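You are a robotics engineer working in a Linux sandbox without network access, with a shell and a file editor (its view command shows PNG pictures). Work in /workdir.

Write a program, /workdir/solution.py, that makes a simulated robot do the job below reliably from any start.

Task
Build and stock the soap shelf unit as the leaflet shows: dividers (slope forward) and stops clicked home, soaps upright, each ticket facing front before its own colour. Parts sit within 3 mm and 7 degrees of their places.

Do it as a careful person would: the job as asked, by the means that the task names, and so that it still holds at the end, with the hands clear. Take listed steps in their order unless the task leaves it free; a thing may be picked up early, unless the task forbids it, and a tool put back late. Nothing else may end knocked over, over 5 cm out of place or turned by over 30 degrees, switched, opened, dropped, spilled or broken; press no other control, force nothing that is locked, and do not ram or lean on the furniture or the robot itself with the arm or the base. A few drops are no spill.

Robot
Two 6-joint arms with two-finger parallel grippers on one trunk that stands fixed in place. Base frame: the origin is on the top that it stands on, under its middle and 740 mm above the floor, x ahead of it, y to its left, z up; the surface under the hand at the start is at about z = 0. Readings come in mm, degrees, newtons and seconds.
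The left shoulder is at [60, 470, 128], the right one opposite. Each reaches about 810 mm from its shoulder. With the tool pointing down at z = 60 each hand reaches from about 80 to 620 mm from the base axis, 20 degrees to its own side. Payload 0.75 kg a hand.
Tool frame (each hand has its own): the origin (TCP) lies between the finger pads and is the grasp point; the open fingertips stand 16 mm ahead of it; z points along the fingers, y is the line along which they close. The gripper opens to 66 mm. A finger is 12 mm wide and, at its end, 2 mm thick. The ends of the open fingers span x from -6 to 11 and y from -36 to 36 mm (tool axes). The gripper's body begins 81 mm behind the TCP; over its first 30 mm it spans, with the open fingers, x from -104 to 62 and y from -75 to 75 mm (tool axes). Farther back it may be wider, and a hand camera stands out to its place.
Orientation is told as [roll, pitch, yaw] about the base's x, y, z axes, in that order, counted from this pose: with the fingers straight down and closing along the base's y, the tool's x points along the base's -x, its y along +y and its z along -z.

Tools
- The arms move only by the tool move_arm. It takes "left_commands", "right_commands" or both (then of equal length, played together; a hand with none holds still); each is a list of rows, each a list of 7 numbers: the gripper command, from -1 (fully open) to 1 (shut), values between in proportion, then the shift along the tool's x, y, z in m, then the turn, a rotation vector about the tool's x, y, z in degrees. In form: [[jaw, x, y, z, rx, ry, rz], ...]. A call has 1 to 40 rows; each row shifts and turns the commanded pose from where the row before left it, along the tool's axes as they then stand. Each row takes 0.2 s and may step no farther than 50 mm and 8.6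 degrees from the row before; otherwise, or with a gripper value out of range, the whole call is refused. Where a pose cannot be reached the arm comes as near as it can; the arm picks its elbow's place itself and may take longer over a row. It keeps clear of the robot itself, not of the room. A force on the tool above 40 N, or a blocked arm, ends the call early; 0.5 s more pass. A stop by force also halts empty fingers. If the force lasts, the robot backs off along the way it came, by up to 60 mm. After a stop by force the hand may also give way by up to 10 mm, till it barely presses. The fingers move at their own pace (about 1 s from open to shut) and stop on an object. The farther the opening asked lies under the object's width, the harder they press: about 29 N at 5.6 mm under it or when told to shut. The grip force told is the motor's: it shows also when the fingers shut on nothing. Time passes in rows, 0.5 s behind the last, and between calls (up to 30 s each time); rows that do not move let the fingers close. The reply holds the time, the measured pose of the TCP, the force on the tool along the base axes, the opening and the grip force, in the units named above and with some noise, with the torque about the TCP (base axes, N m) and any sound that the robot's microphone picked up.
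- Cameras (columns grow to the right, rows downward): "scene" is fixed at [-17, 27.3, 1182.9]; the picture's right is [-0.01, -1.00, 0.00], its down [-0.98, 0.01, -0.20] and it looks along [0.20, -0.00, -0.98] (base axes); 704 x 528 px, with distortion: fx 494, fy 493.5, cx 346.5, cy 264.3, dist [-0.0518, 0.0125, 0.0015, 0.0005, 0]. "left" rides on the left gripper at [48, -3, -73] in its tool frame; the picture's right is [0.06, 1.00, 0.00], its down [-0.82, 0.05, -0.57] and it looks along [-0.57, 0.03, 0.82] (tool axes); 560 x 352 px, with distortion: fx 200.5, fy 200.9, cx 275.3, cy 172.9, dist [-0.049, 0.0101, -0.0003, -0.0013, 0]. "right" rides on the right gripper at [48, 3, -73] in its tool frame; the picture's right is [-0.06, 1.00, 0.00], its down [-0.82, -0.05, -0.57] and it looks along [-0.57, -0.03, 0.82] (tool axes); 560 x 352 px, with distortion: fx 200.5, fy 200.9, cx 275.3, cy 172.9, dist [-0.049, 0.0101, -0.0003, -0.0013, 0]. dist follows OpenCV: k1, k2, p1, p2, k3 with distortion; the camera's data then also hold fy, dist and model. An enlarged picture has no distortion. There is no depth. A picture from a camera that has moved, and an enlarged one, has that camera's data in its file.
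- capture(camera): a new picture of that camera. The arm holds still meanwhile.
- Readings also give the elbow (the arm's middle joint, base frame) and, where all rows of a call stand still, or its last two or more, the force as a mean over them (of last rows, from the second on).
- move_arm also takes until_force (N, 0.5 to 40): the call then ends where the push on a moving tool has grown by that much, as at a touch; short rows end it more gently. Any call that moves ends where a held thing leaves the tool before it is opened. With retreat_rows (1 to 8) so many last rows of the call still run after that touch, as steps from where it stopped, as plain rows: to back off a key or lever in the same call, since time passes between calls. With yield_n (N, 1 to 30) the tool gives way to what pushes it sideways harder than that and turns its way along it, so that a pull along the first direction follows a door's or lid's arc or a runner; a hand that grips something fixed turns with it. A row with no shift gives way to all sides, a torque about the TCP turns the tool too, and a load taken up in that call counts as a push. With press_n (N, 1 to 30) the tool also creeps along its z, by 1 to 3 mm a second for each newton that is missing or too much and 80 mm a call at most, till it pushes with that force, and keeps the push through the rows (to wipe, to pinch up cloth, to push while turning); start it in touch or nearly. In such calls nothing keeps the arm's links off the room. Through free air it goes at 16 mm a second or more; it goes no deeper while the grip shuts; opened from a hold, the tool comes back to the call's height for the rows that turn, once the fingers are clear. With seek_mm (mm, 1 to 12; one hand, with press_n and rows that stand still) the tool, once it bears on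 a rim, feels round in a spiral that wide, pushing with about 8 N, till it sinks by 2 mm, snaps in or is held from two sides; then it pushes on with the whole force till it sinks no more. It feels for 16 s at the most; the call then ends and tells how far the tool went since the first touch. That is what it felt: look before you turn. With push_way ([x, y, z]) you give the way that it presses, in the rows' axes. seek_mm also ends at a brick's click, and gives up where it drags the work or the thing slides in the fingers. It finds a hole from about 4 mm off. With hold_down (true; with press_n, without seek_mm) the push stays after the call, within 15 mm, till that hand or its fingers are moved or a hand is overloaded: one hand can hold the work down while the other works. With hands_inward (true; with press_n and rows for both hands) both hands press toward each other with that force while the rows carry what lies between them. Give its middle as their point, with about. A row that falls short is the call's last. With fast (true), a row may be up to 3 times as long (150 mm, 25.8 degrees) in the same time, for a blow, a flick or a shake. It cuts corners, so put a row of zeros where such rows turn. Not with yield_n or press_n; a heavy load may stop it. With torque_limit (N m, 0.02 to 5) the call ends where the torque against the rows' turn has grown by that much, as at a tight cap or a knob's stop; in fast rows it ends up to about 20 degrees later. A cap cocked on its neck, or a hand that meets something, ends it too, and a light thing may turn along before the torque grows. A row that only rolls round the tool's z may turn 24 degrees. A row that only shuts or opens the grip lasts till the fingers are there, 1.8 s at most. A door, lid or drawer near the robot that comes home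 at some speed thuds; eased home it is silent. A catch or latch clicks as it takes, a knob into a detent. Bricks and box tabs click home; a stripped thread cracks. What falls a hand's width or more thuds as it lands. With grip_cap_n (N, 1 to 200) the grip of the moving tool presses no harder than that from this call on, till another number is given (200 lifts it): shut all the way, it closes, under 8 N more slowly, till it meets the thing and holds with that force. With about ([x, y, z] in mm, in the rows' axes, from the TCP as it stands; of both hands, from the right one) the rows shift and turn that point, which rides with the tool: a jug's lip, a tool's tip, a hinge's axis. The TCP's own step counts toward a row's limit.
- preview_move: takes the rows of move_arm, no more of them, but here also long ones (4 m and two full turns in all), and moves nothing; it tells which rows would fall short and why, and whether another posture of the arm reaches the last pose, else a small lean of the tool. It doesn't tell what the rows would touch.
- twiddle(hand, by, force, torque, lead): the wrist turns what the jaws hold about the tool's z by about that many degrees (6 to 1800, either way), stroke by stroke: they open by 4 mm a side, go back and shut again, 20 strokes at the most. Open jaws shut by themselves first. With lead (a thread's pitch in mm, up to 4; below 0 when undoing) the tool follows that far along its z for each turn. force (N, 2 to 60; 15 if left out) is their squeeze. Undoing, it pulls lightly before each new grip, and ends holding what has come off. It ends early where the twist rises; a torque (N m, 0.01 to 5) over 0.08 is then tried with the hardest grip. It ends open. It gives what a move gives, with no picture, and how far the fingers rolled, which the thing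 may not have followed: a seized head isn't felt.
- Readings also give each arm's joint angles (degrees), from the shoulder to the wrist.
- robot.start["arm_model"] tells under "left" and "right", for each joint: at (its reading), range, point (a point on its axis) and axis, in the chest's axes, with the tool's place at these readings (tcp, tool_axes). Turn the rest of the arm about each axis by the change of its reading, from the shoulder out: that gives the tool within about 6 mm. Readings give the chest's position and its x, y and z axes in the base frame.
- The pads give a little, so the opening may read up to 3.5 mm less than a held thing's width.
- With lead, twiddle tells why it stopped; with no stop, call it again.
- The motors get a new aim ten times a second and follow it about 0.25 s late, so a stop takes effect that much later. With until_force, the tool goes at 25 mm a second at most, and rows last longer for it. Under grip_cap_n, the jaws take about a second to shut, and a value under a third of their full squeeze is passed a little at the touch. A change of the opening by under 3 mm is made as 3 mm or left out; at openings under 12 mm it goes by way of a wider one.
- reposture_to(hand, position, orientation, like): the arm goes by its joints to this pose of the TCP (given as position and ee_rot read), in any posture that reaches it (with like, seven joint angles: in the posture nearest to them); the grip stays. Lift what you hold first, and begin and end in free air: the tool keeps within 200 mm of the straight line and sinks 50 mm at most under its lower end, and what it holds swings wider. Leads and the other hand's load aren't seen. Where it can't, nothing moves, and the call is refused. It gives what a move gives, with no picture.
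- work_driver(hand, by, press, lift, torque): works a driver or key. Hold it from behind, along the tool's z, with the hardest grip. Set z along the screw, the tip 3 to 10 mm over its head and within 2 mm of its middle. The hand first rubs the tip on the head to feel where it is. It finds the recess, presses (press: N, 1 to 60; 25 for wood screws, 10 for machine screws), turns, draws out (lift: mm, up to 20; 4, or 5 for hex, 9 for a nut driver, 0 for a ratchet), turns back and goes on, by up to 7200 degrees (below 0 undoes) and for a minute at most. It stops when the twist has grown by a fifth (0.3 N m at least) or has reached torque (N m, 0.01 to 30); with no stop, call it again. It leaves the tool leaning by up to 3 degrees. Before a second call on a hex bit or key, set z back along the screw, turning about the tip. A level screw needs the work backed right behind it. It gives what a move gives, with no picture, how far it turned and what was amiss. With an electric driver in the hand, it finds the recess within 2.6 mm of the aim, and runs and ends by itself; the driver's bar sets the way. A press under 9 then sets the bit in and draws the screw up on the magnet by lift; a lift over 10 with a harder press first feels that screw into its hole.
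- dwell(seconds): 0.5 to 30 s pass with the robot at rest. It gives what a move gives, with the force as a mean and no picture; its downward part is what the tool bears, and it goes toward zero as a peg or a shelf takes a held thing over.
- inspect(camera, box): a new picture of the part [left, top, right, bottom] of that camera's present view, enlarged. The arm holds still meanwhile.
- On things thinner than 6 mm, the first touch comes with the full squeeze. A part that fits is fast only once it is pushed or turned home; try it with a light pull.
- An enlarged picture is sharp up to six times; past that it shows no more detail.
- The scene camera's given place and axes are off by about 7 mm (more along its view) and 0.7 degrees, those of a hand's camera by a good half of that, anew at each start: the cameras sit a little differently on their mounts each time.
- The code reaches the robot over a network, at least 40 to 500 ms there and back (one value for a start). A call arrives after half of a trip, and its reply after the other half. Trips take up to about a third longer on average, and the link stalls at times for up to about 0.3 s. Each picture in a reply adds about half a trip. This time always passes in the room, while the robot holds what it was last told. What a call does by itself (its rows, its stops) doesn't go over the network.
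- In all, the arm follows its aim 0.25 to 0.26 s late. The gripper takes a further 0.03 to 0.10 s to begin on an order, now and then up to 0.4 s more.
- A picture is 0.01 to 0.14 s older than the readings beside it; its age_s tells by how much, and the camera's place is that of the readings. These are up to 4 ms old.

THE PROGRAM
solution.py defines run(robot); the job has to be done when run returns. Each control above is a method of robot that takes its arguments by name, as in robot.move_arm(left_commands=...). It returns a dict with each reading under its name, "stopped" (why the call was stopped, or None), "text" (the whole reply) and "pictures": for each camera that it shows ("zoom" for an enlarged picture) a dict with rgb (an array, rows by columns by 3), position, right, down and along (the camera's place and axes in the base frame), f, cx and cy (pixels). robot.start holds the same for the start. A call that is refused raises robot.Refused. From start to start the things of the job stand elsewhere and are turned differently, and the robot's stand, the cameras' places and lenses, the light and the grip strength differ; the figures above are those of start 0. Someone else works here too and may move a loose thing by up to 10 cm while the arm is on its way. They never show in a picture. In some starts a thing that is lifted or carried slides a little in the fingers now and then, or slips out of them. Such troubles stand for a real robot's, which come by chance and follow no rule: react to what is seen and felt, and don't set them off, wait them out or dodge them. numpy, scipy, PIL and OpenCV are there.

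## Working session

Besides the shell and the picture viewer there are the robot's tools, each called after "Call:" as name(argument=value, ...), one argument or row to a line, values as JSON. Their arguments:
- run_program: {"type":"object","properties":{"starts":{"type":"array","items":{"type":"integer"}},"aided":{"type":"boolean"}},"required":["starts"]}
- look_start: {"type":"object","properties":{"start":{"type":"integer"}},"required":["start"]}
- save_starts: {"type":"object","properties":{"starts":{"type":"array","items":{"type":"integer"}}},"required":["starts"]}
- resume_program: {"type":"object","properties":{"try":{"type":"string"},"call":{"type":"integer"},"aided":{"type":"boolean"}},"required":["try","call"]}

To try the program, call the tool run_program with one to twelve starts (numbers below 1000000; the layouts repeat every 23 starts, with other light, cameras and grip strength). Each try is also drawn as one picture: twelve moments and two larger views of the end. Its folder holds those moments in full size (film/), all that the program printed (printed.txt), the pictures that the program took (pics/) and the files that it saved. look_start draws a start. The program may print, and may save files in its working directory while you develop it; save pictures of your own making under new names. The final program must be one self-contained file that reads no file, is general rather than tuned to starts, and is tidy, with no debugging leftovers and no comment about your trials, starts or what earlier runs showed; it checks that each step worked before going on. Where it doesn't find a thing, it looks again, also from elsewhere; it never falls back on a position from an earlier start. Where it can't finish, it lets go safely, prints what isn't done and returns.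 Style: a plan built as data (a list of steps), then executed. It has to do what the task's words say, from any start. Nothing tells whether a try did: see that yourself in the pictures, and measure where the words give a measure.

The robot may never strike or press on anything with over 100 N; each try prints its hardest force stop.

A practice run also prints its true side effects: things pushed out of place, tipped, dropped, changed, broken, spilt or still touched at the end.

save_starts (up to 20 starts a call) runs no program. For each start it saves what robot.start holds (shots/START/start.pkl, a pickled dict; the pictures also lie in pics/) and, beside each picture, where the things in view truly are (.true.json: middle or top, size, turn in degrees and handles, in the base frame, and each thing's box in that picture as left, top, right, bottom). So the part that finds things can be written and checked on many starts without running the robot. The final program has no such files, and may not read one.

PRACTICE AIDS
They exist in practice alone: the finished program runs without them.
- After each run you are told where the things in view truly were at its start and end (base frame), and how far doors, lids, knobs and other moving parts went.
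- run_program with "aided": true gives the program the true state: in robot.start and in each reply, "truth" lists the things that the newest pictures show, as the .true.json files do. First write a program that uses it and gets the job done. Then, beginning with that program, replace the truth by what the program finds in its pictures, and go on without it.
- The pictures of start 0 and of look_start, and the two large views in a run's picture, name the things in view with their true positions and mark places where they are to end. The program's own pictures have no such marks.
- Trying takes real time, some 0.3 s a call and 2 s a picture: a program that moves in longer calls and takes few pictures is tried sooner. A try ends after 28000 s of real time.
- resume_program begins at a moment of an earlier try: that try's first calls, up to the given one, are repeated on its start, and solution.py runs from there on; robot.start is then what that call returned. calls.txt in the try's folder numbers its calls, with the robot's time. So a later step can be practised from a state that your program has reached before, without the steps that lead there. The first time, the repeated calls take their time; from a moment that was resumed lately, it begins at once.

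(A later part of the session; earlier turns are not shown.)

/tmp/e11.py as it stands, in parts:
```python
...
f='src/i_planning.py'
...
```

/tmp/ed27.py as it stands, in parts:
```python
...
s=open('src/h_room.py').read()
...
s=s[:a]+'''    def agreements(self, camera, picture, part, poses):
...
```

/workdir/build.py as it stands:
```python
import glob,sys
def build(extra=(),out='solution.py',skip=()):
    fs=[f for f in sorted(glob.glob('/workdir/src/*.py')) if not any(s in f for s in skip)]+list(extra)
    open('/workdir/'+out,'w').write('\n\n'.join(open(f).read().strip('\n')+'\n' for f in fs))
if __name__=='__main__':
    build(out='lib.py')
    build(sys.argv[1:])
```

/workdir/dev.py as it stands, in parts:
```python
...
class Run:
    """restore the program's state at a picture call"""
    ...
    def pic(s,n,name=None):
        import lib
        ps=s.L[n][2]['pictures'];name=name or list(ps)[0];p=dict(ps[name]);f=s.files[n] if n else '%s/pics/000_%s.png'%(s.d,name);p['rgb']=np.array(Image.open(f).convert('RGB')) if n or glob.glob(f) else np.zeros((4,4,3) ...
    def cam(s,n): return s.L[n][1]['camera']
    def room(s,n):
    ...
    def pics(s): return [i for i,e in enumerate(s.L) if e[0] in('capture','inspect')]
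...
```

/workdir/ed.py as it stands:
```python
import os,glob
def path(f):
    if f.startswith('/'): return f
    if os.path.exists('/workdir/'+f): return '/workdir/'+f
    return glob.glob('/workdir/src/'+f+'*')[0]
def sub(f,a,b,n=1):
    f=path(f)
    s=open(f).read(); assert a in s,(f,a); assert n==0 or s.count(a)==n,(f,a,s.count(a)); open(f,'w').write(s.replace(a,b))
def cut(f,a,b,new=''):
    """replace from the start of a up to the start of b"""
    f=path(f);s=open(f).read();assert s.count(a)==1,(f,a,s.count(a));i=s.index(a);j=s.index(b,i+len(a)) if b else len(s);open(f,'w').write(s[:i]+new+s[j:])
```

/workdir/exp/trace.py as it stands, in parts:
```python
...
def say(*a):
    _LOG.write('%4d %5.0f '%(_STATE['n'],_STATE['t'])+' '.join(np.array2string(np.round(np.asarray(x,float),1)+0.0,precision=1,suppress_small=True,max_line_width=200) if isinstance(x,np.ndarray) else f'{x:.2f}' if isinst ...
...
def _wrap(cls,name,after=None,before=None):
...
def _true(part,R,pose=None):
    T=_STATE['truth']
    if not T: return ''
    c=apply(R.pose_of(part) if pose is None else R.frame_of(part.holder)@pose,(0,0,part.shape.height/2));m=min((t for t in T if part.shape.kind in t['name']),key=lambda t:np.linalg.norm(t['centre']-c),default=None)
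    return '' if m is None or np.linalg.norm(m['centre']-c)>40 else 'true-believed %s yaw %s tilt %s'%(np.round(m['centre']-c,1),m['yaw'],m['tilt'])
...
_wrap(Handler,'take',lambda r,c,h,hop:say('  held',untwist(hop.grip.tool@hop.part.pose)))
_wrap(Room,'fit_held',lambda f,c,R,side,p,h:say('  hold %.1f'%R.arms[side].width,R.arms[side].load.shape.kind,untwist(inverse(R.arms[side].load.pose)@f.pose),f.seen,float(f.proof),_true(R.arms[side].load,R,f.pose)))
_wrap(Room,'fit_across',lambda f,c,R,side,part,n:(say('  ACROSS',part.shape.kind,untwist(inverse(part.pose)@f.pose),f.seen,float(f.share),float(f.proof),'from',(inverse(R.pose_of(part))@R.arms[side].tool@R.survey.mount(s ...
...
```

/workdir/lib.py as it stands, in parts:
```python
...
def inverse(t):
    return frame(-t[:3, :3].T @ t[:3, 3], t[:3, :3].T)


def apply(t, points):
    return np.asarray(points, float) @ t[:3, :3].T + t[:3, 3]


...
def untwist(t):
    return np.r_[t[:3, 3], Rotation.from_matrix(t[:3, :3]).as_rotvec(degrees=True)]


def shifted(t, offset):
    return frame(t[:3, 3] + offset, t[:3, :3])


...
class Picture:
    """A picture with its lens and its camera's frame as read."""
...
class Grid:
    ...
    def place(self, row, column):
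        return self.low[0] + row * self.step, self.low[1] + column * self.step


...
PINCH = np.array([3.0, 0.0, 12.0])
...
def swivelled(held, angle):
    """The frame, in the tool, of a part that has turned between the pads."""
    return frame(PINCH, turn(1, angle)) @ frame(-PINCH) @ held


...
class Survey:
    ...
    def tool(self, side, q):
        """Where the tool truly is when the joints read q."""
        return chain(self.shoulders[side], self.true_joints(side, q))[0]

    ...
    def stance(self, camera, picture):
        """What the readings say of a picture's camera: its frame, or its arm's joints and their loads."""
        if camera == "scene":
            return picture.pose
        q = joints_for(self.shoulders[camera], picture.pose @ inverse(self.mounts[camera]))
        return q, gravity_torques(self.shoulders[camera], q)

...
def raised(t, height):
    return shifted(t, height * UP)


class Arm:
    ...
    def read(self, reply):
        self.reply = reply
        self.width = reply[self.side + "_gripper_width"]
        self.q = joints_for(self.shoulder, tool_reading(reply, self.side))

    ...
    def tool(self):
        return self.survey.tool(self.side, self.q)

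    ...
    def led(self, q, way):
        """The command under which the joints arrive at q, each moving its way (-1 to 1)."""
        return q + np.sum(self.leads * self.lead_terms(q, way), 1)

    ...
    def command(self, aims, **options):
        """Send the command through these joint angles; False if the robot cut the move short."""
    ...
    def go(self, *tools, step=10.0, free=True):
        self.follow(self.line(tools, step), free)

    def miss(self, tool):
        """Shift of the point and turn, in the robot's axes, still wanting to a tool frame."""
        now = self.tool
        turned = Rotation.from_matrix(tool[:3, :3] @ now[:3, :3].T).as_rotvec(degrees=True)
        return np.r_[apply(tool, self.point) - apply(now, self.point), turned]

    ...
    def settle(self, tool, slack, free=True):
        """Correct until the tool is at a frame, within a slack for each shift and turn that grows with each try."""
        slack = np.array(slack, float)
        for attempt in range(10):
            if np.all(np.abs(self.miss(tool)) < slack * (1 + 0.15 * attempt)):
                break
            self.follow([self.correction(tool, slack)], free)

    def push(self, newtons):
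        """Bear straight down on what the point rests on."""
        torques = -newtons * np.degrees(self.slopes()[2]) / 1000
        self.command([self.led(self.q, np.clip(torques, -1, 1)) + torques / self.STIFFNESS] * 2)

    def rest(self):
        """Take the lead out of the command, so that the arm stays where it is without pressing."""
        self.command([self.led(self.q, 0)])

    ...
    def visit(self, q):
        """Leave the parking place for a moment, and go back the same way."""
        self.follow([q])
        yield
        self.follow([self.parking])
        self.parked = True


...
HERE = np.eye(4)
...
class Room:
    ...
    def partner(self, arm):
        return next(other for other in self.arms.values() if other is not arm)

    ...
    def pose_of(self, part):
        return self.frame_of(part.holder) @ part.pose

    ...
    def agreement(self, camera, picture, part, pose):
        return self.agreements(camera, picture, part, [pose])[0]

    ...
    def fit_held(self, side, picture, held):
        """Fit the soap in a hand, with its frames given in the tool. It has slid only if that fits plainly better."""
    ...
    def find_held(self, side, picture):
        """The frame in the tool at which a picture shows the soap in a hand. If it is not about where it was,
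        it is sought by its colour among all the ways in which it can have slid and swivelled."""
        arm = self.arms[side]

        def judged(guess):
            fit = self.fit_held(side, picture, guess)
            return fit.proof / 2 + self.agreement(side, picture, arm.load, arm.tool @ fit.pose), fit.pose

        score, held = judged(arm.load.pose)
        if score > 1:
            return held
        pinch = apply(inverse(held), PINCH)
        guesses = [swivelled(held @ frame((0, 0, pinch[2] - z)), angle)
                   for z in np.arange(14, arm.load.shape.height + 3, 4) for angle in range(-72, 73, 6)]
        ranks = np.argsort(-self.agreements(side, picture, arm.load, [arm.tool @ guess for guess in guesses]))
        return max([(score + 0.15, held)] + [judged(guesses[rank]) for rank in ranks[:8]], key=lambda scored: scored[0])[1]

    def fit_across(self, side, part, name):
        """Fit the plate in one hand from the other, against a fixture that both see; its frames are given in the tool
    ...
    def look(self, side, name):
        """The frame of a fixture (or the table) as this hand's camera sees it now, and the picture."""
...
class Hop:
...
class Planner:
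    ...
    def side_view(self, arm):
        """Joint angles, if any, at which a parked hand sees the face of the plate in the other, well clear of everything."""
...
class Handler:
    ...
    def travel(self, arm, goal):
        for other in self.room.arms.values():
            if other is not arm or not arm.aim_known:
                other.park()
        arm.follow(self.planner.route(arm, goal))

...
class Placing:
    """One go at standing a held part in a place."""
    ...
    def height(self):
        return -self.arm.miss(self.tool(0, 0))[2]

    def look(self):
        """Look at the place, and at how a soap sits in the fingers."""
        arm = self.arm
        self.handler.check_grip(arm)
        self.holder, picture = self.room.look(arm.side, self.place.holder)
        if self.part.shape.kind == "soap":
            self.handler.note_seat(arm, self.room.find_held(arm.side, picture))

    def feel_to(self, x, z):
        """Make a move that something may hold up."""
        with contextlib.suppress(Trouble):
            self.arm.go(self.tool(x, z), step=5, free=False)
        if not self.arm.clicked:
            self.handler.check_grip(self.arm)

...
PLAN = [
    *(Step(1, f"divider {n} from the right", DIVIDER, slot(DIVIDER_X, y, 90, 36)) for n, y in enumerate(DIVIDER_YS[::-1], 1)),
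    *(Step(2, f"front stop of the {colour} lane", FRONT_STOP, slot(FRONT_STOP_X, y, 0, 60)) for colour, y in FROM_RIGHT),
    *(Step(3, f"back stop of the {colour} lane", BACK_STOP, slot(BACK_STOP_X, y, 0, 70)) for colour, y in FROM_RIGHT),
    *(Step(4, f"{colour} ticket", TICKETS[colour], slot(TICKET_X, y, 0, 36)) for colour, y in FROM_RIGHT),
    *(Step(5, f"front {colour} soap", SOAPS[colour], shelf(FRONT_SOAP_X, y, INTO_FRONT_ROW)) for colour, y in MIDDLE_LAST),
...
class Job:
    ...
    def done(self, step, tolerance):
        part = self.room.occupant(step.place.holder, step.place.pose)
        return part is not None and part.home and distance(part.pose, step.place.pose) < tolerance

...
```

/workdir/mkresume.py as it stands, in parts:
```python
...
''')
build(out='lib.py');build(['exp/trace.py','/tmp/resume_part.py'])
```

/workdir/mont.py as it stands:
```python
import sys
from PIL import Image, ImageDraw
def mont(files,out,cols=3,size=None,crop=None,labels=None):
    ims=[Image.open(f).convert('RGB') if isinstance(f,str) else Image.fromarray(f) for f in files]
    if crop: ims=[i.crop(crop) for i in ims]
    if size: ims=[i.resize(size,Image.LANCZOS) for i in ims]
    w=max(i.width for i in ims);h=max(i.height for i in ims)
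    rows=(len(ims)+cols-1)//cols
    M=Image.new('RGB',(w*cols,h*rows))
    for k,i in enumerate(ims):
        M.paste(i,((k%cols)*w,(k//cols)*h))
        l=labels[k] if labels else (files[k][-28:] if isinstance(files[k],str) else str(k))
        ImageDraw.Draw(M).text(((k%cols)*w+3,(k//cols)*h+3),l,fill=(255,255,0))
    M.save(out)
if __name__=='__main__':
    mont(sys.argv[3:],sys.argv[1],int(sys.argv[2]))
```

View /tmp/h2.png

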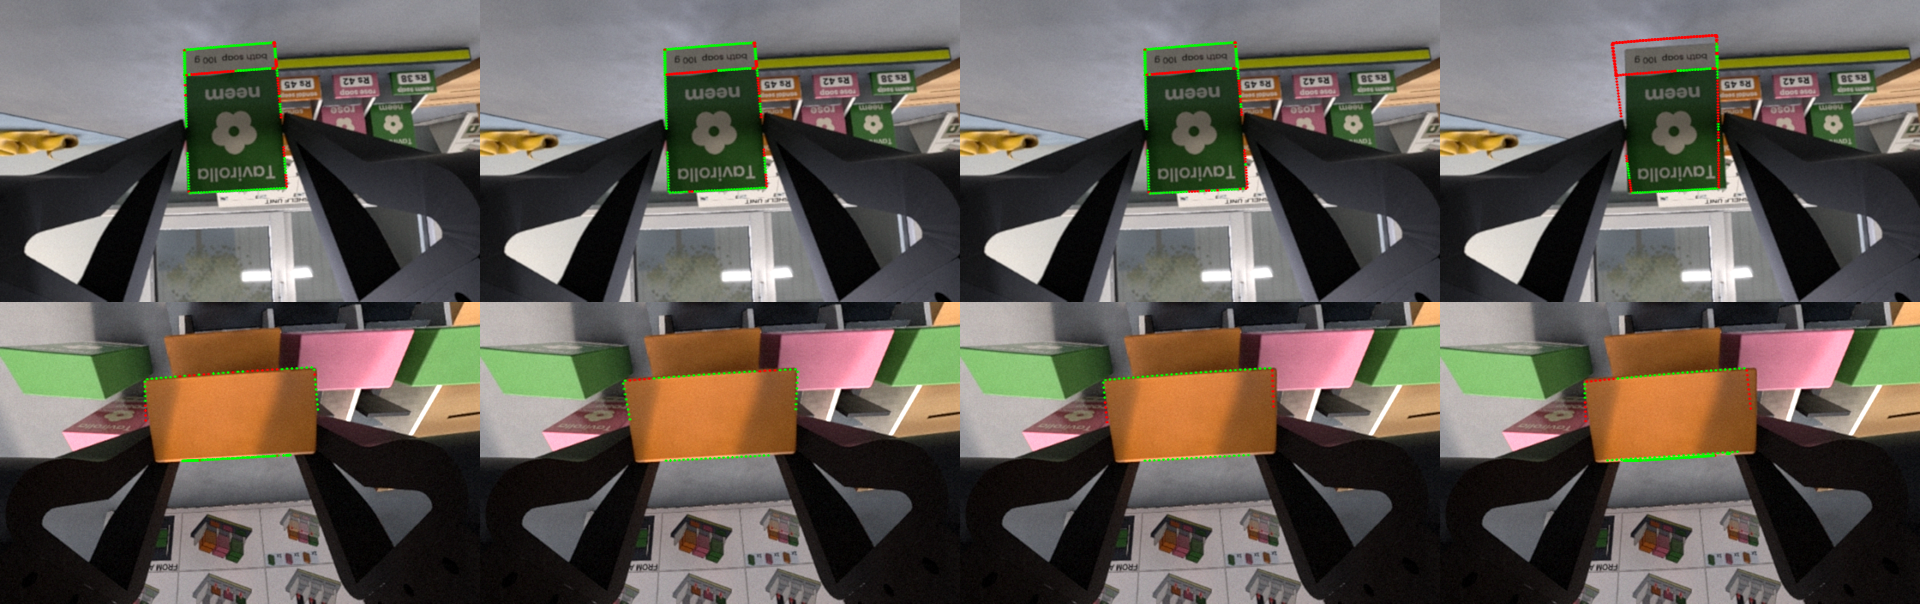

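```bash
cd /workdir; python3 - <<'EOF'
from ed import *
cut('h_room','        score, held = judged(arm.load.pose)','        ranks = np.argsort(','''        score, held = judged(arm.load.pose)
        if score > 1.1:
            return held
        along, across, pinched = held[:3, 2], np.cross(held[:3, 2], (0, 1, 0)), apply(inverse(held), PINCH)[2]
        ways = [(shift, 0) for shift in range(-24, 25, 4) if shift] + [(0, angle) for angle in range(-72, 73, 6)]
        guesses = [swivelled(shifted(held, (pinched - z) * along + shift * across), angle)
                   for z in np.arange(14, arm.load.shape.height + 7, 4) for shift, angle in ways]
''')
sub('exp/trace.py',"""_wrap(Room,'fit_held',lambda f,c,R,side,p,h:say('  hold %.1f'%R.arms[side].width,R.arms[side].load.shape.kind,untwist(inverse(R.arms[side].load.pose)@f.pose),f.seen,float(f.proof),_true(R.arms[side].load,R,f.pose)))""",
"""_wrap(Room,'find_held',lambda h,c,R,side,p:say('  hold %.1f'%R.arms[side].width,untwist(inverse(R.arms[side].load.pose)@h),'%.1fs'%(_tm.process_time()-c),_true(R.arms[side].load,R,h)),lambda *a:_tm.process_time())""")
EOF
python3 build.py; cat > /tmp/h1.py <<'EOF'
import sys,time,pickle,glob,os; sys.path.insert(0,'/workdir')
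os.environ['OMP_NUM_THREADS']=os.environ['OPENBLAS_NUM_THREADS']='1'
from dev import *; from lib import *
from multiprocessing import Pool
def work(run):
    r=Run(run);out=[]
    for n in r.pics():
        c=r.cam(n);S=r.L[n][3]
        if r.L[n][0]!='capture' or c=='scene' or not any(k[0]=='S' and h==c for k,h,_,_ in S['parts']): continue
        for a in S['arms'].values(): a.setdefault('parked',True)
        R=r.room(n);p=Picture(r.pic(n));arm=R.arms[c];arm.q=R.survey.stance(c,p)[0];part=arm.load
        R.partner(arm).parked=True
        t=time.time();h=R.find_held(c,p);t1=time.time();f=R.fit_held(c,p,h);a=R.agreement(c,p,part,arm.tool@h)
        out.append((run,n,round(R.pose_of(part)[2,3]),untwist(inverse(part.pose)@h).round(1),round(f.proof,2),round(float(a),2),round(t1-t,2),int(arm.grip.width),arm.grip.depth,round(math.degrees(math.asin(-arm.grip.tool[2,0])))))
    return out
if __name__=='__main__':
    runs=[d.split('/')[-1] for p in sys.argv[1:] for d in sorted(glob.glob('/workdir/runs/%s*'%p))]
    with Pool(2) as P: res=sum(P.map(work,runs,1),[])
    pickle.dump(res,open('/tmp/h1.pkl','wb'));print(len(res),'searches',sum(r[6]>0.7 for r in res))
    for r in res:
        if abs(r[3][0])>2.5 or abs(r[3][2])>2 or abs(r[3][1])>2.5 or np.abs(r[3][3:]).max()>2: print(*r)
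EOF
time python3 /tmp/h1.py 024 025 026
```

```text
866 searches 67
024_start39 484 82 [-1.4  0.  -9.6  0.1  0.8  0.2] 0.77 0.86 0.18 54 17 0
024_start48 542 33 [ 0.5  0.6 -4.5  0.3 -0.3  0.3] 0.8 0.86 0.18 54 17 0
024_start48 544 22 [ 0.1  0.1 -4.3 -0.  -0.1 -0.2] 0.79 0.84 0.16 54 17 0
024_start50 626 75 [ 5.4 -1.5  2.9 -0.1 -5.2 -0.2] 0.59 0.79 3.14 54 17 0
024_start51 531 75 [ 0.6  0.2 -3.1  0.  -0.6  0.1] 0.99 0.89 0.15 54 17 0
024_start51 534 59 [ 0.4  0.2 -3.2  0.  -0.5  0.1] 1.0 0.88 0.15 54 17 0
024_start51 536 40 [ 0.2  0.2 -3.3  0.  -0.3 -0.1] 1.0 0.87 0.13 54 17 0
024_start51 538 21 [-0.  -0.3 -2.8 -0.  -0.4  0. ] 0.94 0.85 0.13 54 17 0
024_start51 558 38 [ 0.5  0.2 -3.6  0.  -0.2 -0.1] 0.87 0.84 0.17 54 17 5
025_start51 663 88 [-0.2  0.1 -5.6 -0.   0.7  0.8] 0.83 0.86 0.17 54 17 0
026_start41 707 38 [17.9 -0.1 -0.3 -0.2  1.1  0.1] 0.69 0.74 3.25 54 33 50
026_start41 710 17 [17.7  0.  -0.1  0.   0.7  0.3] 0.38 0.75 3.32 54 33 50
026_start41 714 0 [16.4  0.5 -0.3 -0.2  3.1  0.2] 0.44 0.74 3.26 54 33 50
026_start55 442 85 [ -0.3  -0.1 -13.9   0.    0.1  -0.1] 0.69 0.86 0.18 54 17 0
026_start55 445 74 [ -0.3  -0.4 -13.7  -0.2   0.1   0.1] 0.68 0.86 0.17 54 17 0
026_start55 541 90 [ 0.3  0.5 -3.9 -0.2  0.8 -0.3] 0.75 0.87 0.18 54 17 0
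026_start57 468 85 [ 0.8 -0.1 -2.1  0.  -0.8 -0.2] 0.83 0.85 0.18 54 17 0
026_start57 558 88 [ -1.8   0.6 -18.1   0.1   0.7   0.1] 0.77 0.81 0.18 54 17 0
026_start57 561 85 [ 26.    1.7 -16.8   0.  -18.1  -0.1] 0.84 0.87 3.15 54 17 0
026_start57 568 63 [ 18.7   0.4   6.4  -0.  -19.   -0. ] 1.0 0.94 3.13 54 17 0
026_start57 570 43 [ 30.7   0.2  35.8  -0.1 -37.4  -0.1] 0.88 0.89 3.13 54 17 0
026_start57 572 20 [ 17.3   0.5  47.1   0.1 -43.2  -0.4] 0.82 0.95 3.28 54 17 0
026_start57 581 83 [ 18.3   0.1  48.6  -0.1 -47.   -0.3] 0.97 0.94 3.39 54 17 0
026_start57 590 37 [ 18.   -0.2  48.7  -0.4 -46.6  -0.5] 0.73 0.92 3.3 54 17 0
026_start57 600 37 [ 0.6  0.1 -5.4 -0.  -0.3 -0. ] 0.69 0.59 2.98 54 17 68
026_start57 715 37 [15.3 -0.2  1.  -0.2  2.   0.2] 0.64 0.76 3.64 54 33 60
026_start57 718 13 [15.5 -0.2  1.6  0.2  0.4 -0.6] 0.32 0.78 3.63 54 33 60
026_start57 722 -1 [17.9 -0.9  0.9 -0.2 -0.6  0. ] 0.62 0.77 3.46 54 33 60
026_start57 745 86 [-19.4  -0.  -16.5  -0.1  13.2   0. ] 0.97 0.83 3.2 54 17 5
026_start57 796 36 [-0.3 -0.4 -8.1 -0.4 -0.1  0.2] 0.8 0.88 3.21 54 17 0
026_start57 839 39 [ -0.6  -0.6 -10.9  -0.5   0.4  -0.8] 0.79 0.83 3.29 54 17 0
026_start57 885 42 [-1.6  2.6 -6.8  0.6  1.   0.1] 0.7 0.85 0.17 54 17 5
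026_start57 901 1 [-0.   1.3 29.9  0.1  0.   0.6] 0.22 0.79 3.32 54 17 5
026_start57 939 28 [ 0.7  1.2  8.   0.9 -0.2 -0.2] 0.69 0.94 0.13 27 33 60
026_start57 951 4 [ 0.6 -3.2 29.6 -4.5  0.  -0.2] 0.63 0.92 3.03 27 33 60
026_start57 1018 96 [-11.2   1.4   7.1   0.4   8.6  -0.2] 0.78 0.78 3.33 54 17 0
026_start57 1025 62 [-2.8  0.9 38.7  0.   5.6 -0.2] 0.46 0.87 2.99 54 17 0
026_start57 1027 41 [-5.8 -0.1 53.9  0.  24.5  0.2] 0.35 0.71 3.03 54 17 0
026_start57 1037 81 [-12.9   0.   68.    0.1  46.8  -0.3] 1.0 0.9 2.99 54 17 0
026_start57 1047 35 [-12.9   0.4  67.9   0.2  46.2   0.2] 0.65 0.9 3.09 54 17 0
026_start57 1058 38 [ 76.3  -0.5  31.3  -0.1 -62.   -0.1] 0.86 0.76 2.9 54 17 64
026_start61 455 77 [-1.6  0.3 -5.8  0.1  1.8 -0.5] 0.65 0.88 0.18 54 17 0
026_start61 608 37 [-0.2 -0.5 -2.1  0.1  0.2  0.1] 1.0 0.93 0.17 54 17 0
real	4m20.909s
user	8m20.233s
sys	0m0.939s
```

```bash
cd /workdir; for d in runs/02[46]_*; do echo "$d: $(grep -E 'REVIEW' $d/log.txt | sed -E 's/^ *[0-9]+ +[0-9]+ REVIEW//; s/[() ]//g; s/\x27//g' | head -3 | tr '\n' ' ') | regrips: $(grep -E 'HOP (left|right) base.*base.* (54|27)/' $d/log.txt | wc -l)"; done; python3 - <<'EOF'
import glob,re,numpy as np
P={}
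for d in sorted(glob.glob('/workdir/runs/02[246]_*')):
    step=None;hop=None
    for l in open(d+'/log.txt'):
        if ' STEP ' in l and 'END' not in l: step=l.split('STEP ')[1].strip()
        if ' HOP ' in l: hop=l
        if ' put ' in l and step and 'soap' in step and '-> base' in hop:
            v=np.array(re.search(r'\[(.*)\]',l).group(1).split(),float);P.setdefault(step.split()[0],[]).append((v,d[-11:],l[:10],'base' in hop.split('->')[0]))
for k,v in P.items():
    a=np.array([x[0] for x in v]);a[:,5]=(a[:,5]+90)%180-90
    print(k,len(a),'mean',a.mean(0).round(2),'sd',a.std(0).round(2),'|y|>1.5',(abs(a[:,1])>1.5).sum(),'>2',(abs(a[:,1])>2).sum(),'>2.5',(abs(a[:,1])>2.5).sum())
EOF
```

```text
runs/024_start37: [fo,0.0,1.7,fg,0.1,0.1,fp,-0.2,1.1,bo,-0.4,-1.6,bg,0.3,0.8,bp,-0.5,0.4]  | regrips: 0
runs/024_start39: [fo,-0.1,-0.1,fg,-0.0,0.9,fp,-0.3,0.2,bo,-0.5,-1.6,bg,-1.1,-1.2,bp,-1.0,-0.1]  | regrips: 1
runs/024_start40: [fo,-0.1,0.1,fg,0.7,-0.5,fp,-0.1,0.5,bo,0.8,-0.9,bg,-0.1,-1.0,bp,-0.9,-0.4]  | regrips: 0
runs/024_start46:  | regrips: 0
runs/024_start47: [fo,-0.0,0.5,fg,0.1,-0.5,fp,-0.1,-0.5,bo,0.6,-1.3,bg,0.3,0.7,bp,0.7,-0.4]  | regrips: 0
runs/024_start48: [fo,0.4,0.6,fg,1.2,1.0,fp,-0.2,0.3,bo,-0.5,-1.8,bg,-0.7,0.4,bp,-0.7,-0.1]  | regrips: 1
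runs/024_start49: [fo,-0.0,-0.0,fg,-0.0,-0.2,fp,-0.1,-0.3,bo,-0.6,-1.9,bg,-0.1,0.2,bp,-0.6,-0.4]  | regrips: 2
runs/024_start50: [fo,-0.2,-0.2,fg,0.3,0.5,fp,0.0,-0.6,bo,-0.5,0.0,bg,0.3,0.2,bp,-0.1,-0.2]  | regrips: 0
runs/024_start51: [fo,0.3,-0.5,fg,0.1,-0.8,fp,0.3,0.4,bo,0.4,-1.1,bg,-0.2,0.4,bp,-0.4,-0.3]  | regrips: 2
runs/024_start52: [fo,0.1,-0.2,fg,-0.3,-1.0,fp,-0.0,-0.6,bo,-0.1,1.5,bg,0.7,-0.8,bp,0.4,0.1]  | regrips: 0
runs/024_start53: [fo,-0.2,0.5,fg,1.0,0.6,fp,1.4,0.1,bo,-1.3,0.1,bg,-0.2,1.3,bp,0.1,-0.1]  | regrips: 1
runs/024_start54: [fo,0.1,0.1,fg,1.3,0.7,fp,-0.1,-0.4,bo,0.1,-0.4,bg,-0.1,0.7,bp,-0.0,-0.6]  | regrips: 0
runs/026_start41:  | regrips: 2
runs/026_start42: [fo,0.2,-0.2,fg,0.1,0.0,fp,0.4,-0.3,bo,-0.7,-0.7,bg,-0.0,0.4,bp,-0.1,-0.3]  | regrips: 0
runs/026_start55: [fo,-0.4,-0.7,fg,-0.4,0.6,fp,0.1,0.1,bo,0.3,0.1,bg,-0.4,-0.5,bp,-0.1,-0.1]  | regrips: 0
runs/026_start56: [fo,-0.4,-0.5,fg,-0.4,-1.5,fp,-0.4,0.9,bo,-0.7,0.2,bg,-0.3,-0.3,bp,-0.3,-0.1]  | regrips: 0
runs/026_start57:  | regrips: 0
runs/026_start58: [fo,0.2,0.5,fg,-0.2,-0.2,fp,0.2,-0.3,bo,-0.5,-0.2,bg,-0.8,0.5,bp,-0.2,-0.7]  | regrips: 0
runs/026_start59: [fo,-0.2,-0.3,fg,-0.2,0.5,fp,0.0,-0.6,bo,-0.1,-0.0,bg,-0.1,0.7,bp,0.1,0.8]  | regrips: 0
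runs/026_start60: [fo,-0.2,-0.6,fg,0.1,-0.6,fp,-0.3,-0.4,bo,0.2,-1.6,bg,-0.1,0.9,bp,0.6,-0.5]  | regrips: 1
runs/026_start61: [fo,0.3,-0.0,fg,0.5,-1.1,fp,-0.3,0.5,bo,0.8,-0.5,bg,-0.5,-1.4,bp,-0.6,-0.3]  | regrips: 1
runs/026_start62:  | regrips: 0
runs/026_start63: [fo,0.0,0.2,fg,-0.0,0.8,fp,-0.1,0.0,bo,0.0,-1.3,bg,0.2,0.5,bp,-0.5,1.1]  | regrips: 0
runs/026_start69: [fo,-0.1,3.1,fg,-0.1,0.4,fp,-0.1,-0.8,bo,0.0,-0.4,bg,-0.6,0.5,bp,0.1,-0.9]  | regrips: 0
front 109 mean [ 0.3   0.01  0.    0.    0.   -0.13] sd [0.62 0.77 0.   0.   0.   0.32] |y|>1.5 5 >2 2 >2.5 1
back 108 mean [-0.24  0.03  0.    0.    0.   -0.15] sd [0.66 0.86 0.   0.   0.   0.41] |y|>1.5 9 >2 3 >2.5 1
```

```bash
cd /workdir; n=$(grep -n "push 34" runs/026_start62/log.txt | head -1 | cut -d: -f1); sed -n "$((n-22)),$((n+32))p" runs/026_start62/log.txt | cut -c1-170; python3 - <<'EOF'
import glob,re,numpy as np
rows=[]
for d in sorted(glob.glob('/workdir/runs/02[456]_*')):
    L=open(d+'/log.txt').read().split('\n');step=None
    for i,l in enumerate(L):
        if ' STEP ' in l and 'END' not in l: step=l.split('STEP ')[1].strip()
        if ' seat ' in l and 'soap' not in step:
            j=i-1;p=[]
            while ' go ' not in L[j]:
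                if ' push ' in L[j]: p.append(L[j])
                j-=1
            v=np.array(re.search(r'\[(.*)\]',L[j]).group(1).split(),float)
            rows.append((step.split()[0] if 'ticket' not in step else 'ticket','True' in l,2.5-v[2],len(p),float(l.split()[-1]),d[-11:],l[:5]))
for k in ('divider','front','back','ticket'):
    for ok in (True,False):
        a=np.array([r[2] for r in rows if r[0]==k and r[1]==ok])
        if len(a): print(k,ok,len(a),np.percentile(a,[0,5,25,50,75,90,97,100]).round(1))
EOF
```

```text
 234   450   travel [-3.8 -0.1 -0.7 -0.1  0.2 -0.2]
 235   450   fit left rack [ 0.4  0.1 -0.1  0.1  0.   0. ] 534 0.91
 236   452   go [-1.3  1.1 -1.1  0.1  0.2 -0.3]
 237   452   fit left rack [-0.1  0.   0.   0.1  0.   0. ] 492 0.91
 237   452   settle 0 [-0.7  1.3 -0.2  0.   0.2 -0.3] -> [-0.7  1.3 -0.2  0.   0.2 -0.3]
 238   454   go [-0.4  0.4 -0.4 -0.1  0.   0. ]
 239   454   fit left rack [ 0.   0.   0.3  0.  -0.1  0. ] 414 0.95
 239   454   settle 0 [ 0.   0.7  0.2 -0.2  0.   0.1] -> [ 0.   0.7  0.2 -0.2  0.   0.1]
 242   459   jaw 0 2.80 33.20 [-0.5  0.1 -0.2 -0.1  0.  -0.1]
 243   461   go [ 0.4 -0.6  2.4  0.   0.1  0.4]
 243   461   held [ 0.   1.3  0.1 -0.2  0.   0. ]
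 244   466   travel [0.  0.  0.9 0.2 0.  0. ]
 245   466   fit left base [-0.2  0.2  0.   0.  -0.1 -0.1] 663 0.62
 246   470   go [0.  0.2 0.1 0.3 0.2 0. ]
 247   470   fit left base [ 0.  -0.2  0.  -0.1 -0.1  0.1] 664 0.64
 247   470   settle 0 [0.5 0.3 0.2 0.1 0.3 0.1] -> [0.5 0.3 0.2 0.1 0.3 0.1]
 248   472   go [-0.3  0.2 -4.1  0.2  0.1  0.1]
 249   474   push 5 [ 0.7 -0.3  1.7  0.   0.1  0. ] [ 3.3 -7.2 14.3]
 250   475   push 12 [0.7 0.1 1.8 0.  0.2 0. ] [ 0.7 -2.  18.4]
 251   476   push 18 [ 0.   0.   0.   0.  -0.1  0. ] [ 3.7 -8.3 27.8]
 252   477   push 24 [-0.2 -0.1  1.5 -0.1 -0.1  0.1] [  4.7 -10.7  31.2]
 253   479   push 29 [-0.3  0.2  1.8  0.  -0.2  0. ] [ 3.7 -8.5 34.9]
 254   480   push 34 [-0.4 -0.3  2.7 -0.1 -0.2  0. ] [ 2.  -4.3 35.3]
 255   481   seat False (0, 0) -3.11
 256   484   go [0.2 0.7 3.7 0.2 0.2 0.1]
 257   486   go [-1.2 -0.1  2.6  0.2  0.1  0.2]
 260   492   fit left base [-0.1  0.2  0.   0.  -0.2  0. ] 636 0.61
 262   492   fit right base [ 0.2 -1.2 -1.  -0.3 -0.1  0. ] 1710 0.71
 262   492    side front stop [ 0.8 -1.5  1.7 -0.4  0.   0.1] 31 0.35 0.38 
 262   492    side front stop [ 0.1 -2.4  8.1 -9.6  0.  -0.2] 71 0.94 0.90 
 262   492    side front stop [ 0.1 -0.1  8.1  2.1  0.  -0.2] 72 0.95 0.93 
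 262   492    side front stop [ 0.1 -3.8  4.7 -2.4  0.   0. ] 24 0.26 0.33 
 262   492   ACROSS front stop [ 0.1 -2.6  8.  -9.9  0.  -0.2] 72 0.95 0.93 from [-267. -215.  178.] 
 263   499 TROUBLE carry_out a front stop has swivelled in the fingers
 263   499 RECOVER
 264   500   jaw 0 2.80 33.00 [-0.1  0.  -0.1  0.   0.   0. ]
 267   507   fit scene base [-0.4 -0.1  0.6  0.   0.3  0.1] 1977 0.72
 269   507   fit scene rack [-0.6 -0.3 -0.3  0.  -0.1  0.1] 1174 0.96
 270   507 soaps [('g', 413, -131, 35), ('g', 52, -131, 115), ('p', 413, -36, 49), ('p', 176, -290, 129), ('o', 397, -283, 163), ('o', 268, -269, 27)]
 270   507 LAY DOWN
 271   519   travel [ 1.6  1.9 -2.1  0.1  0.1 -0.1]
 272   522   go [0.4 0.2 0.  0.1 0.  0.1]
 274   526   jaw 14.80 14.80 0.10 [-0.4  0.1 -0.1  0.  -0.1  0. ]
 274   526 LOSE FRONT_STOP left [164.9   1.1   7.2]
 275   528   go [ 0.1  1.5  1.7 -0.1  0.  -0.1]
 276   528 soaps [('g', 413, -131, 35), ('g', 52, -131, 115), ('p', 413, -36, 49), ('p', 176, -290, 129), ('o', 397, -283, 163), ('o', 268, -269, 27)]
 276   528 TROUBLE advance no front stop was found
 276   528 RECOVER
 279   535   fit scene base [-0.2  0.   0.3  0.   0.2  0. ] 1981 0.72
 281   535   fit scene rack [ 0.1  0.  -0.2  0.  -0.1  0. ] 1186 0.97
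 282   535 soaps [('g', 413, -131, 35), ('g', 52, -131, 115), ('p', 413, -36, 49), ('p', 176, -290, 129), ('o', 397, -283, 163), ('o', 268, -269, 27)]
 283   535 soaps [('g', 413, -131, 35), ('g', 52, -131, 115), ('p', 413, -36, 49), ('p', 176, -290, 129), ('o', 397, -283, 163), ('o', 268, -269, 27)]
 283   535 TROUBLE advance no front stop was found
 283   535 RECOVER
 285   535   fit scene base [-0.1  0.   0.3  0.   0.2  0. ] 1982 0.72
divider True 154 [-0.1  1.6  2.5  2.9  3.6  5.5  6.2  8.3]
divider False 75 [3.4 4.8 6.2 7.1 7.7 8.2 8.5 8.8]
front True 98 [1.1 1.7 2.4 2.9 3.7 4.9 6.2 7.6]
front False 2 [4.1 4.2 4.7 5.4 6.  6.4 6.5 6.6]
back True 75 [1.1 1.4 2.5 3.  4.2 5.9 7.6 8.3]
back False 29 [ 5.3  5.5  6.3  7.7  8.6 11.4 11.9 12.9]
ticket True 93 [1.1 1.8 2.5 2.8 3.3 4.5 6.5 8.1]
ticket False 18 [ 3.7  4.   5.   8.   9.1 10.1 11.4 12.8]
```

```bash
cd /workdir; grep -c "find_held" src/*.py | grep -v ":0"; python3 - <<'EOF'
import glob,re,numpy as np,collections
for run in ('022','024','026'):
  C=collections.defaultdict(list)
  for d in sorted(glob.glob('/workdir/runs/%s_*'%run)):
    step=None;cur=None
    for l in open(d+'/log.txt'):
        if ' STEP ' in l and 'END' not in l: step=l.split('STEP ')[1].strip()
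        if ' HOP ' in l and 'soap' not in step:
            w=l.split();cur=[d[-2:].lstrip('t'),w[0],w[3][0],w[4],l.split('->')[1].split()[0],l.split()[-4],''];C[step.split()[0] if 'ticket' not in step else 'ticket'].append(cur)
        if ' seat ' in l and 'soap' not in step: cur[-1]+='T' if 'True' in l else 'f'
  print(run)
  for k,v in C.items(): print(' ',k,len(v),[' '.join(x) for x in v if x[-1]!='T'])
EOF
```

```text
src/h_room.py:1
src/j_handling.py:1
022
  divider 68 ['33 81 l rack base 4/22/-0 ffT']
  front 47 ['23 199 l rack rack 4/14/-0 fT', '33 279 l rack base 4/14/5 fT']
  back 36 ['36 328 r rack base 4/14/32 fT']
  ticket 45 ['35 359 l rack base 3/14/-10 fT', '36 387 l rack base 3/14/-5 ffT', '38 386 l rack base 3/14/-10 fT']
024
  divider 71 ['46 93 r rack base 4/22/24 fffffffffffffffffffT', '46 650 l rack base 4/22/24 ffffffffffffffffffffffffffffffffffffffffffffffT', '46 1785 r rack base 4/22/16 fffffff']
  front 42 []
  back 33 ['40 342 l rack base 4/14/-0 fT', '53 292 l rack base 4/14/32 fT']
  ticket 41 ['39 351 l rack base 3/14/-10 fT', '40 377 l rack base 3/14/-10 fT']
026
  divider 70 ['62 124 l rack base 4/22/5 fT', '63 127 l rack base 4/22/5 fT']
  front 46 ['55 170 l rack base 4/14/-0 fT', '62 233 l rack base 4/14/-5 f']
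  back 33 ['41 310 l rack base 4/14/-0 fT', '63 275 r rack base 4/14/24 ffffffffffT']
  ticket 43 ['41 348 l rack base 3/14/-10 ffT', '57 342 r base base 3/14/-0 fffT', '63 534 r base base 3/14/-0 fT']
```

```bash
cd /workdir; grep -E "ACROSS|seat |TROUBLE|ONWARD" runs/026_start63/log.txt | awk '$1>270 && $1<480' | cut -c1-150; echo; grep -h -E "ACROSS" runs/026_start{62,55,41,57}/log.txt | cut -c1-150; grep -h ACROSS runs/026_start63/log.txt | awk '$1<270 || $1>480'| cut -c1-150
```

```text
 272   484   seat True (0, 0) -0.36
 298   534   seat False (0, 0) 8.80
 305   544   ACROSS back stop [ 0.7 -2.4  1.3 -2.2 -0.2  0.2] 58 0.71 0.77 from [-166.  174.  132.] 
 313   561   seat False (0, 0) 9.81
 320   572   ACROSS back stop [ 0.6 -1.1 -0.9 -0.9 -0.4  0.2] 71 0.71 0.68 from [-158.  182.  135.] 
 327   587   seat False (0, 2) 8.47
 334   597   ACROSS back stop [ 0.5 -0.3 -0.1  0.1 -0.2  0.1] 87 0.88 0.85 from [-162.  176.  131.] 
 343   615   seat False (0, -2) 6.95
 350   626   ACROSS back stop [ 0.4  0.  -0.5  0.4 -0.2  0.2] 91 0.90 0.82 from [-161.  176.  140.] 
 358   642   seat False (1.5, 0) 7.92
 365   652   ACROSS back stop [ 0.3 -0.3  0.1  0.4 -0.1  0.2] 94 0.96 0.89 from [-162.  177.  137.] 
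 373   669   seat False (-1.5, 0) 8.56
 380   680   ACROSS back stop [ 0.1 -1.6 -0.1 -1.6  0.   0.1] 91 0.92 0.87 from [-161.  176.  138.] 
 381   687 TROUBLE carry_out a back stop does not go into its place
 388   694 ONWARD right -> base [ 33.2 -64. ]
 396   714   seat False (0, 0) 8.00
 403   724   ACROSS back stop [ 0.1 -0.4 -0.1 -0.3  0.   0.1] 99 0.95 0.88 from [-161.  177.  137.] 
 410   740   seat False (0, 0) 7.67
 417   751   ACROSS back stop [ 0.1  0.1 -0.1  0.   0.1  0.1] 91 0.92 0.87 from [-158.  177.  135.] 
 424   766   seat False (0, 2) 7.63
 431   777   ACROSS back stop [ 0.1 -0.1  0.  -0.1  0.1  0.1] 104 0.94 0.87 from [-164.  179.  133.] 
 444   799   seat False (0, -2) 0.12
 451   810   ACROSS back stop [0.2 1.7 0.4 2.1 0.  0. ] 88 0.98 0.93 from [-163.  178.  133.] 
 464   833   seat True (1.5, 0) -0.51

 150   286   ACROSS divider [ 0.   0.6  0.3  0.2 -0.1  0. ] 169 0.66 0.83 from [-241.    7.  164.] 
 262   492   ACROSS front stop [ 0.1 -2.6  8.  -9.9  0.  -0.2] 72 0.95 0.93 from [-267. -215.  178.] 
 194   286   ACROSS front stop [ 0.   0.  -0.2  0.2  0.   0. ] 7 0.02 0.06 from [ 187. -154.  144.] 
 336   558   ACROSS back stop [-0.7 -0.5 -2.8 -1.4  0.1 -0.2] 69 0.80 0.80 from [-216. -181.  140.] 
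 375   617   ACROSS ticket [ 0.5  0.8 -1.9  0.6  0.   0.2] 77 0.77 0.65 from [ 212. -182.  183.] 
 391   641   ACROSS ticket [-0.2 -0.2 -0.3 -0.5  0.   0.2] 85 0.85 0.70 from [ 213. -183.  178.] 
 370   658   ACROSS ticket [-0.2 -2.1 -3.7  0.3  0.1 -0.4] 67 0.80 0.71 from [149. 182. 161.] 
 384   682   ACROSS ticket [-0.3 -0.4 -0.2 -0.1  0.2 -0.4] 82 0.94 0.83 from [149. 181. 158.] 
 398   706   ACROSS ticket [-0.3 -0.1 -0.2  0.3  0.1 -0.3] 85 0.96 0.84 from [148. 183. 160.] 
 153   275   ACROSS divider [ 0.   0.8 -4.6  1.5 -0.1  0. ] 169 0.66 0.82 from [-225.   -6.  155.] 
 562  1000   ACROSS ticket [ 0.9  0.4 -2.4  0.4 -0.2 -0.2] 83 0.95 0.84 from [145. 192. 169.] 
```

```bash
cd /workdir; cat mkresume.py; ls exp; sed -n 1,200p runs/026_start63/log.txt >/dev/null; awk '$1>=288 && $1<=300' runs/026_start63/log.txt | cut -c1-140; for r in 026_start57:359:368 026_start41:365:372 026_start62:247:250 026_start41:326:332; do IFS=: read a b c <<< $r; echo $a; awk -v b=$b -v c=$c '$1>=b && $1<=c' runs/$a/log.txt | cut -c1-120; done
```

```text
"""python3 mkresume.py 016_start8 303 exp/body.py : dev build that restores the logged state and calls body(job)"""
import sys,pickle,base64,zlib,numpy as np
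sys.path.insert(0,'/workdir')
from build import build
import glob
d,n,body=sys.argv[1],int(sys.argv[2]),sys.argv[3]
L=pickle.load(open(glob.glob('/workdir/runs/%s'%d)[0]+'/log.pkl','rb'))
st=dict(L[0][2]);st.pop('truth',None)
st['pictures']={k:dict(p,rgb=np.zeros((4,4,3),np.uint8)) for k,p in st['pictures'].items()}
blob=base64.b64encode(zlib.compress(pickle.dumps((st,L[n][3])))).decode()
open('/tmp/resume_part.py','w').write('''
import base64 as _b64, zlib as _zl
_ST,_S=_pk.loads(_zl.decompress(_b64.b64decode(%r)))
def _restored(robot):
    robot.start=_ST;_STATE['log'][0]=('start',{},dict(_ST,pictures={n:{a:b for a,b in p.items() if a!='rgb'} for n,p in _ST['pictures'].items()}),None)
    job=Job(robot);R=job.room;S=_S
    R.survey.values=S['values'].copy();R.survey.doubt=S['doubt'].astype(float);R.survey.fixtures=S['fixtures'];R.survey.fold()
    sh=lambda k:TICKETS[k[1:]] if k[0]=='T' else SOAPS[k[1:]] if k[0]=='S' else globals()[k]
    R.parts=[Part(sh(k),h,p.copy(),home) for k,h,p,home in S['parts']]
    for h,a in R.arms.items():
        for k,v in S['arms'][h].items(): setattr(a,k,v)
        a.grip=a.grip and Grip(**a.grip);a.load=next((p for p in R.parts if p.holder==h),None);a.aim_known=True
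    R.surroundings=keep_outs(R.frame_of('base'),R.frame_of('rack'))
    return job
'''%blob+open(body).read()+'''
def _run(robot): body(_restored(robot))
''')
build(out='lib.py');build(['exp/trace.py','/tmp/resume_part.py'])
basic.py
drop1.py
e2.py
e3.py
e4.py
e5.py
e6.py
e7.py
go_on.py
rec.py
sq1.py
trace.py
 289   518   jaw 0 2.80 33.40 [ 0.1 -0.8 -0.2  0.2  0.   0.4]
 290   520   go [ 0.5  0.3  2.9  0.1 -0.1  0. ]
 290   520   held [ 0.  -0.9 -2.  -0.4  0.   0. ]
 291   525   travel [ 0.5 -2.8 -2.8 -0.3  0.1  0. ]
 292   525   fit right base [ 0.2 -0.8 -0.1 -0.2 -0.1  0.1] 864 0.80
 293   528   go [-1.8 -2.2 -0.7 -0.1  0.1 -0.2]
 294   528   fit right base [ 0.8 -0.2  0.2 -0.1  0.  -0.1] 701 0.79
 295   530   settle 1 [-2.  -2.5 -0.3 -0.1  0.1 -0.2] -> [-0.8 -0.3 -1.2  0.2 -0.3 -0.3]
 296   532   go [-3.  -1.9 -6.1 -0.6  0.2  0.1]
 297   533   push 5 [-0.1  0.1  0.   0.   0.   0. ] [-1.7 -1.9  9.9]
 298   534   seat False (0, 0) 8.80
 299   536   go [-2.5 -1.   2.5 -0.1 -0.2  0. ]
 300   538   go [-1.8 -2.2  1.6  0.  -0.2 -0.1]
026_start57
 359   643   fit right base [ 0.   0.4  0.1  0.1 -0.1  0. ] 546 0.68
 360   645   settle 1 [-0.6 -1.4  0.  -0.1 -0.1  0.1] -> [ 0.2  0.6  0.4  0.2 -0.2  0.2]
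 361   647   go [ 0.1 -0.2 -1.2 -0.1  0.  -0.1]
 362   648   push 5 [0.  0.  0.  0.1 0.  0. ] [ 0.   1.3 10.9]
 363   649   seat False (0, 0) 3.66
 364   651   go [-0.2 -0.1  1.1  0.   0.   0.2]
 365   652   go [0.3 0.8 1.  0.  0.  0. ]
 368   658   fit right base [ 0.1  0.1 -0.2  0.1  0.1 -0.1] 522 0.58
026_start41
 365   604   fit left base [0.3 0.2 0.1 0.1 0.1 0.1] 536 0.58
 365   604   settle 0 [ 1.   0.3 -1.3  0.1  0.2  0. ] -> [ 1.   0.3 -1.3  0.1  0.2  0. ]
 366   606   go [ 0.5  0.6 -1.8  0.1  0.2  0.1]
 367   607   push 5 [ 0.   0.   0.1 -0.1 -0.1 -0.1] [ 0.4 -0.8 10.5]
 368   608   seat False (0, 0) 5.07
 369   609   go [ 0.9 -0.5  6.3 -0.4  0.2 -0.1]
 370   611   go [ 1.5 -1.7  5.6 -0.6  0.1 -0.2]
026_start62
 247   470   fit left base [ 0.  -0.2  0.  -0.1 -0.1  0.1] 664 0.64
 247   470   settle 0 [0.5 0.3 0.2 0.1 0.3 0.1] -> [0.5 0.3 0.2 0.1 0.3 0.1]
 248   472   go [-0.3  0.2 -4.1  0.2  0.1  0.1]
 249   474   push 5 [ 0.7 -0.3  1.7  0.   0.1  0. ] [ 3.3 -7.2 14.3]
 250   475   push 12 [0.7 0.1 1.8 0.  0.2 0. ] [ 0.7 -2.  18.4]
026_start41
 326   544   fit left base [ 0.4  0.1  0.2  0.  -0.2  0. ] 623 0.58
 326   544   settle 0 [-0.2  0.7  0.2  0.4  0.1  0.4] -> [-0.2  0.7  0.2  0.4  0.1  0.4]
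 327   546   go [ -1.1   1.5 -10.4   0.8   0.6   0.1]
 328   547   push 5 [ 0.  -0.1  0.   0.   0.   0. ] [-2.8  3.8 11.9]
 329   548   seat False (0, 0) 12.88
 330   550   go [1.1 0.4 0.8 0.3 0.  0.2]
 331   552   go [ 1.2  0.9  1.3 -0.1  0.   0.2]
```

```bash
cd /workdir; cat > exp/seek1.py <<'EOF'
def body(job):
    R=job.room;arm=next(a for a in R.arms.values() if a.load);part=arm.load
    step=next(s for s in PLAN if s.shape is part.shape and not job.done(s,3))
    hop=Hop(part,arm.side,arm.grip,step.place,HERE,0.0);P=Placing(job.handler,hop,True)
    start,gate=step.place.way[:2]
    for off in ((0,0),(3,0),(0,3),(-3,0),(0,-3),(2.5,2.5),(-2.5,-2.5)):
        say('TRIAL',off);P.offset=off;P.look();arm.go(P.tool(*gate));P.look();arm.settle(P.tool(*gate),P.AT_GATE)
        P.feel_to(*step.place.way[-1]);arm.push(5);h=P.height();P.look();P.offset=(0,0);say('before',float(h),arm.miss(P.tool(0,0)))
        if P.height()>5.5:
            t=arm.tool;t0=_STATE['t']
            ok=arm.command([arm.aim]*2,press_n=8,seek_mm=6,push_way=(-arm.tool[2,:3]).tolist())
            say('SEEK',ok,float(_STATE['t']-t0),arm.reply['stopped'],[l for l in arm.reply['text'].split('\n') if not l.startswith(('left','right','time','chest'))],np.array(arm.reply[arm.side+'_ft_force']))
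            say('moved',arm.tool[:3,3]-t[:3,3]);P.look();say('after',arm.miss(P.tool(0,0)))
            arm.aim=arm.led(arm.q,0);arm.aim_known=False
        arm.go(raised(arm.tool,20),step=5,free=False);arm.go(raised(arm.tool,50),free=False)
        job.handler.travel(arm,P.tool(*start));P.look()
        other=R.partner(arm);view=job.planner.side_view(other);arm.rest()
        with other.visit(view): R.fit_across(other.side,part,'base')
        arm.read(other.reply)
EOF
python3 mkresume.py 026_start63 294 exp/seek1.py
```

```text
(no output)
```

Call:
resume_program(
  try="026_start63",
  call=294,
  aided=true,
)

```text
start 63: the program ran to its end; ended at 813 s after 137 calls; force stops 1, the hardest at 43 N; side effects: soaps back2 is still touched; picture: runs/027_start63/film.png
truly, at the start (base frame, mm): green price ticket middle [233.0, 210.0, 23.0], turned -97.0 degrees; green soap carton middle [125.0, 35.0, 42.0], turned 126.0 degrees; green soap carton middle [138.0, -121.0, 42.0], turned -51.0 degrees; pink price ticket middle [225.0, 147.0, 23.0], turned -97.0 degrees; pink soap carton middle [426.0, -168.0, 42.0], turned 1.0 degrees; pink soap carton middle [158.0, -215.0, 42.0], turned 5.0 degrees; orange price ticket middle [241.0, 274.0, 23.0], turned -97.0 degrees; orange soap carton middle [379.0, -249.0, 42.0], turned 157.0 degrees; orange soap carton middle [425.0, -339.0, 42.0], turned -121.0 degrees; divider middle [362.0, 194.0, 35.0], turned 173.0 degrees; divider middle [398.0, 189.0, 35.0], turned 173.0 degrees; divider middle [433.0, 184.0, 35.0], turned 173.0 degrees; divider middle [469.0, 180.0, 35.0], turned 173.0 degrees; front stop middle [281.0, 268.0, 23.0], turned -97.0 degrees; back stop middle [328.0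, 262.0, 36.0], turned -97.0 degrees; front stop middle [273.0, 205.0, 23.0], turned -97.0 degrees
truly, at the end (base frame, mm): green price ticket middle [237.0, 210.0, 23.0], turned -97.0 degrees; green soap carton middle [125.0, 35.0, 42.0], turned 126.0 degrees; green soap carton middle [138.0, -121.0, 42.0], turned -51.0 degrees; pink price ticket middle [228.0, 146.0, 23.0], turned -97.0 degrees; pink soap carton middle [426.0, -168.0, 42.0], turned 1.0 degrees; pink soap carton middle [158.0, -215.0, 42.0], turned 5.0 degrees; orange price ticket middle [245.0, 273.0, 23.0], turned -97.0 degrees; orange soap carton middle [379.0, -249.0, 42.0], turned 157.0 degrees; orange soap carton middle [425.0, -339.0, 42.0], turned -121.0 degrees; divider middle [289.0, -155.0, 38.0], turned -92.0 degrees; divider middle [291.0, -89.0, 38.0], turned -92.0 degrees; divider middle [294.0, -25.0, 38.0], turned -92.0 degrees; divider middle [296.0, 39.0, 38.0], turned -92.0 degrees; front stop middle [258.0, 9.0, 26.0], turned -92.0 degrees; back stop middle [331.0, 262.0, 36.0], turned -97.0 degrees; front stop middle [256.0, -55.0, 26.0], turned -92.0 degrees
```

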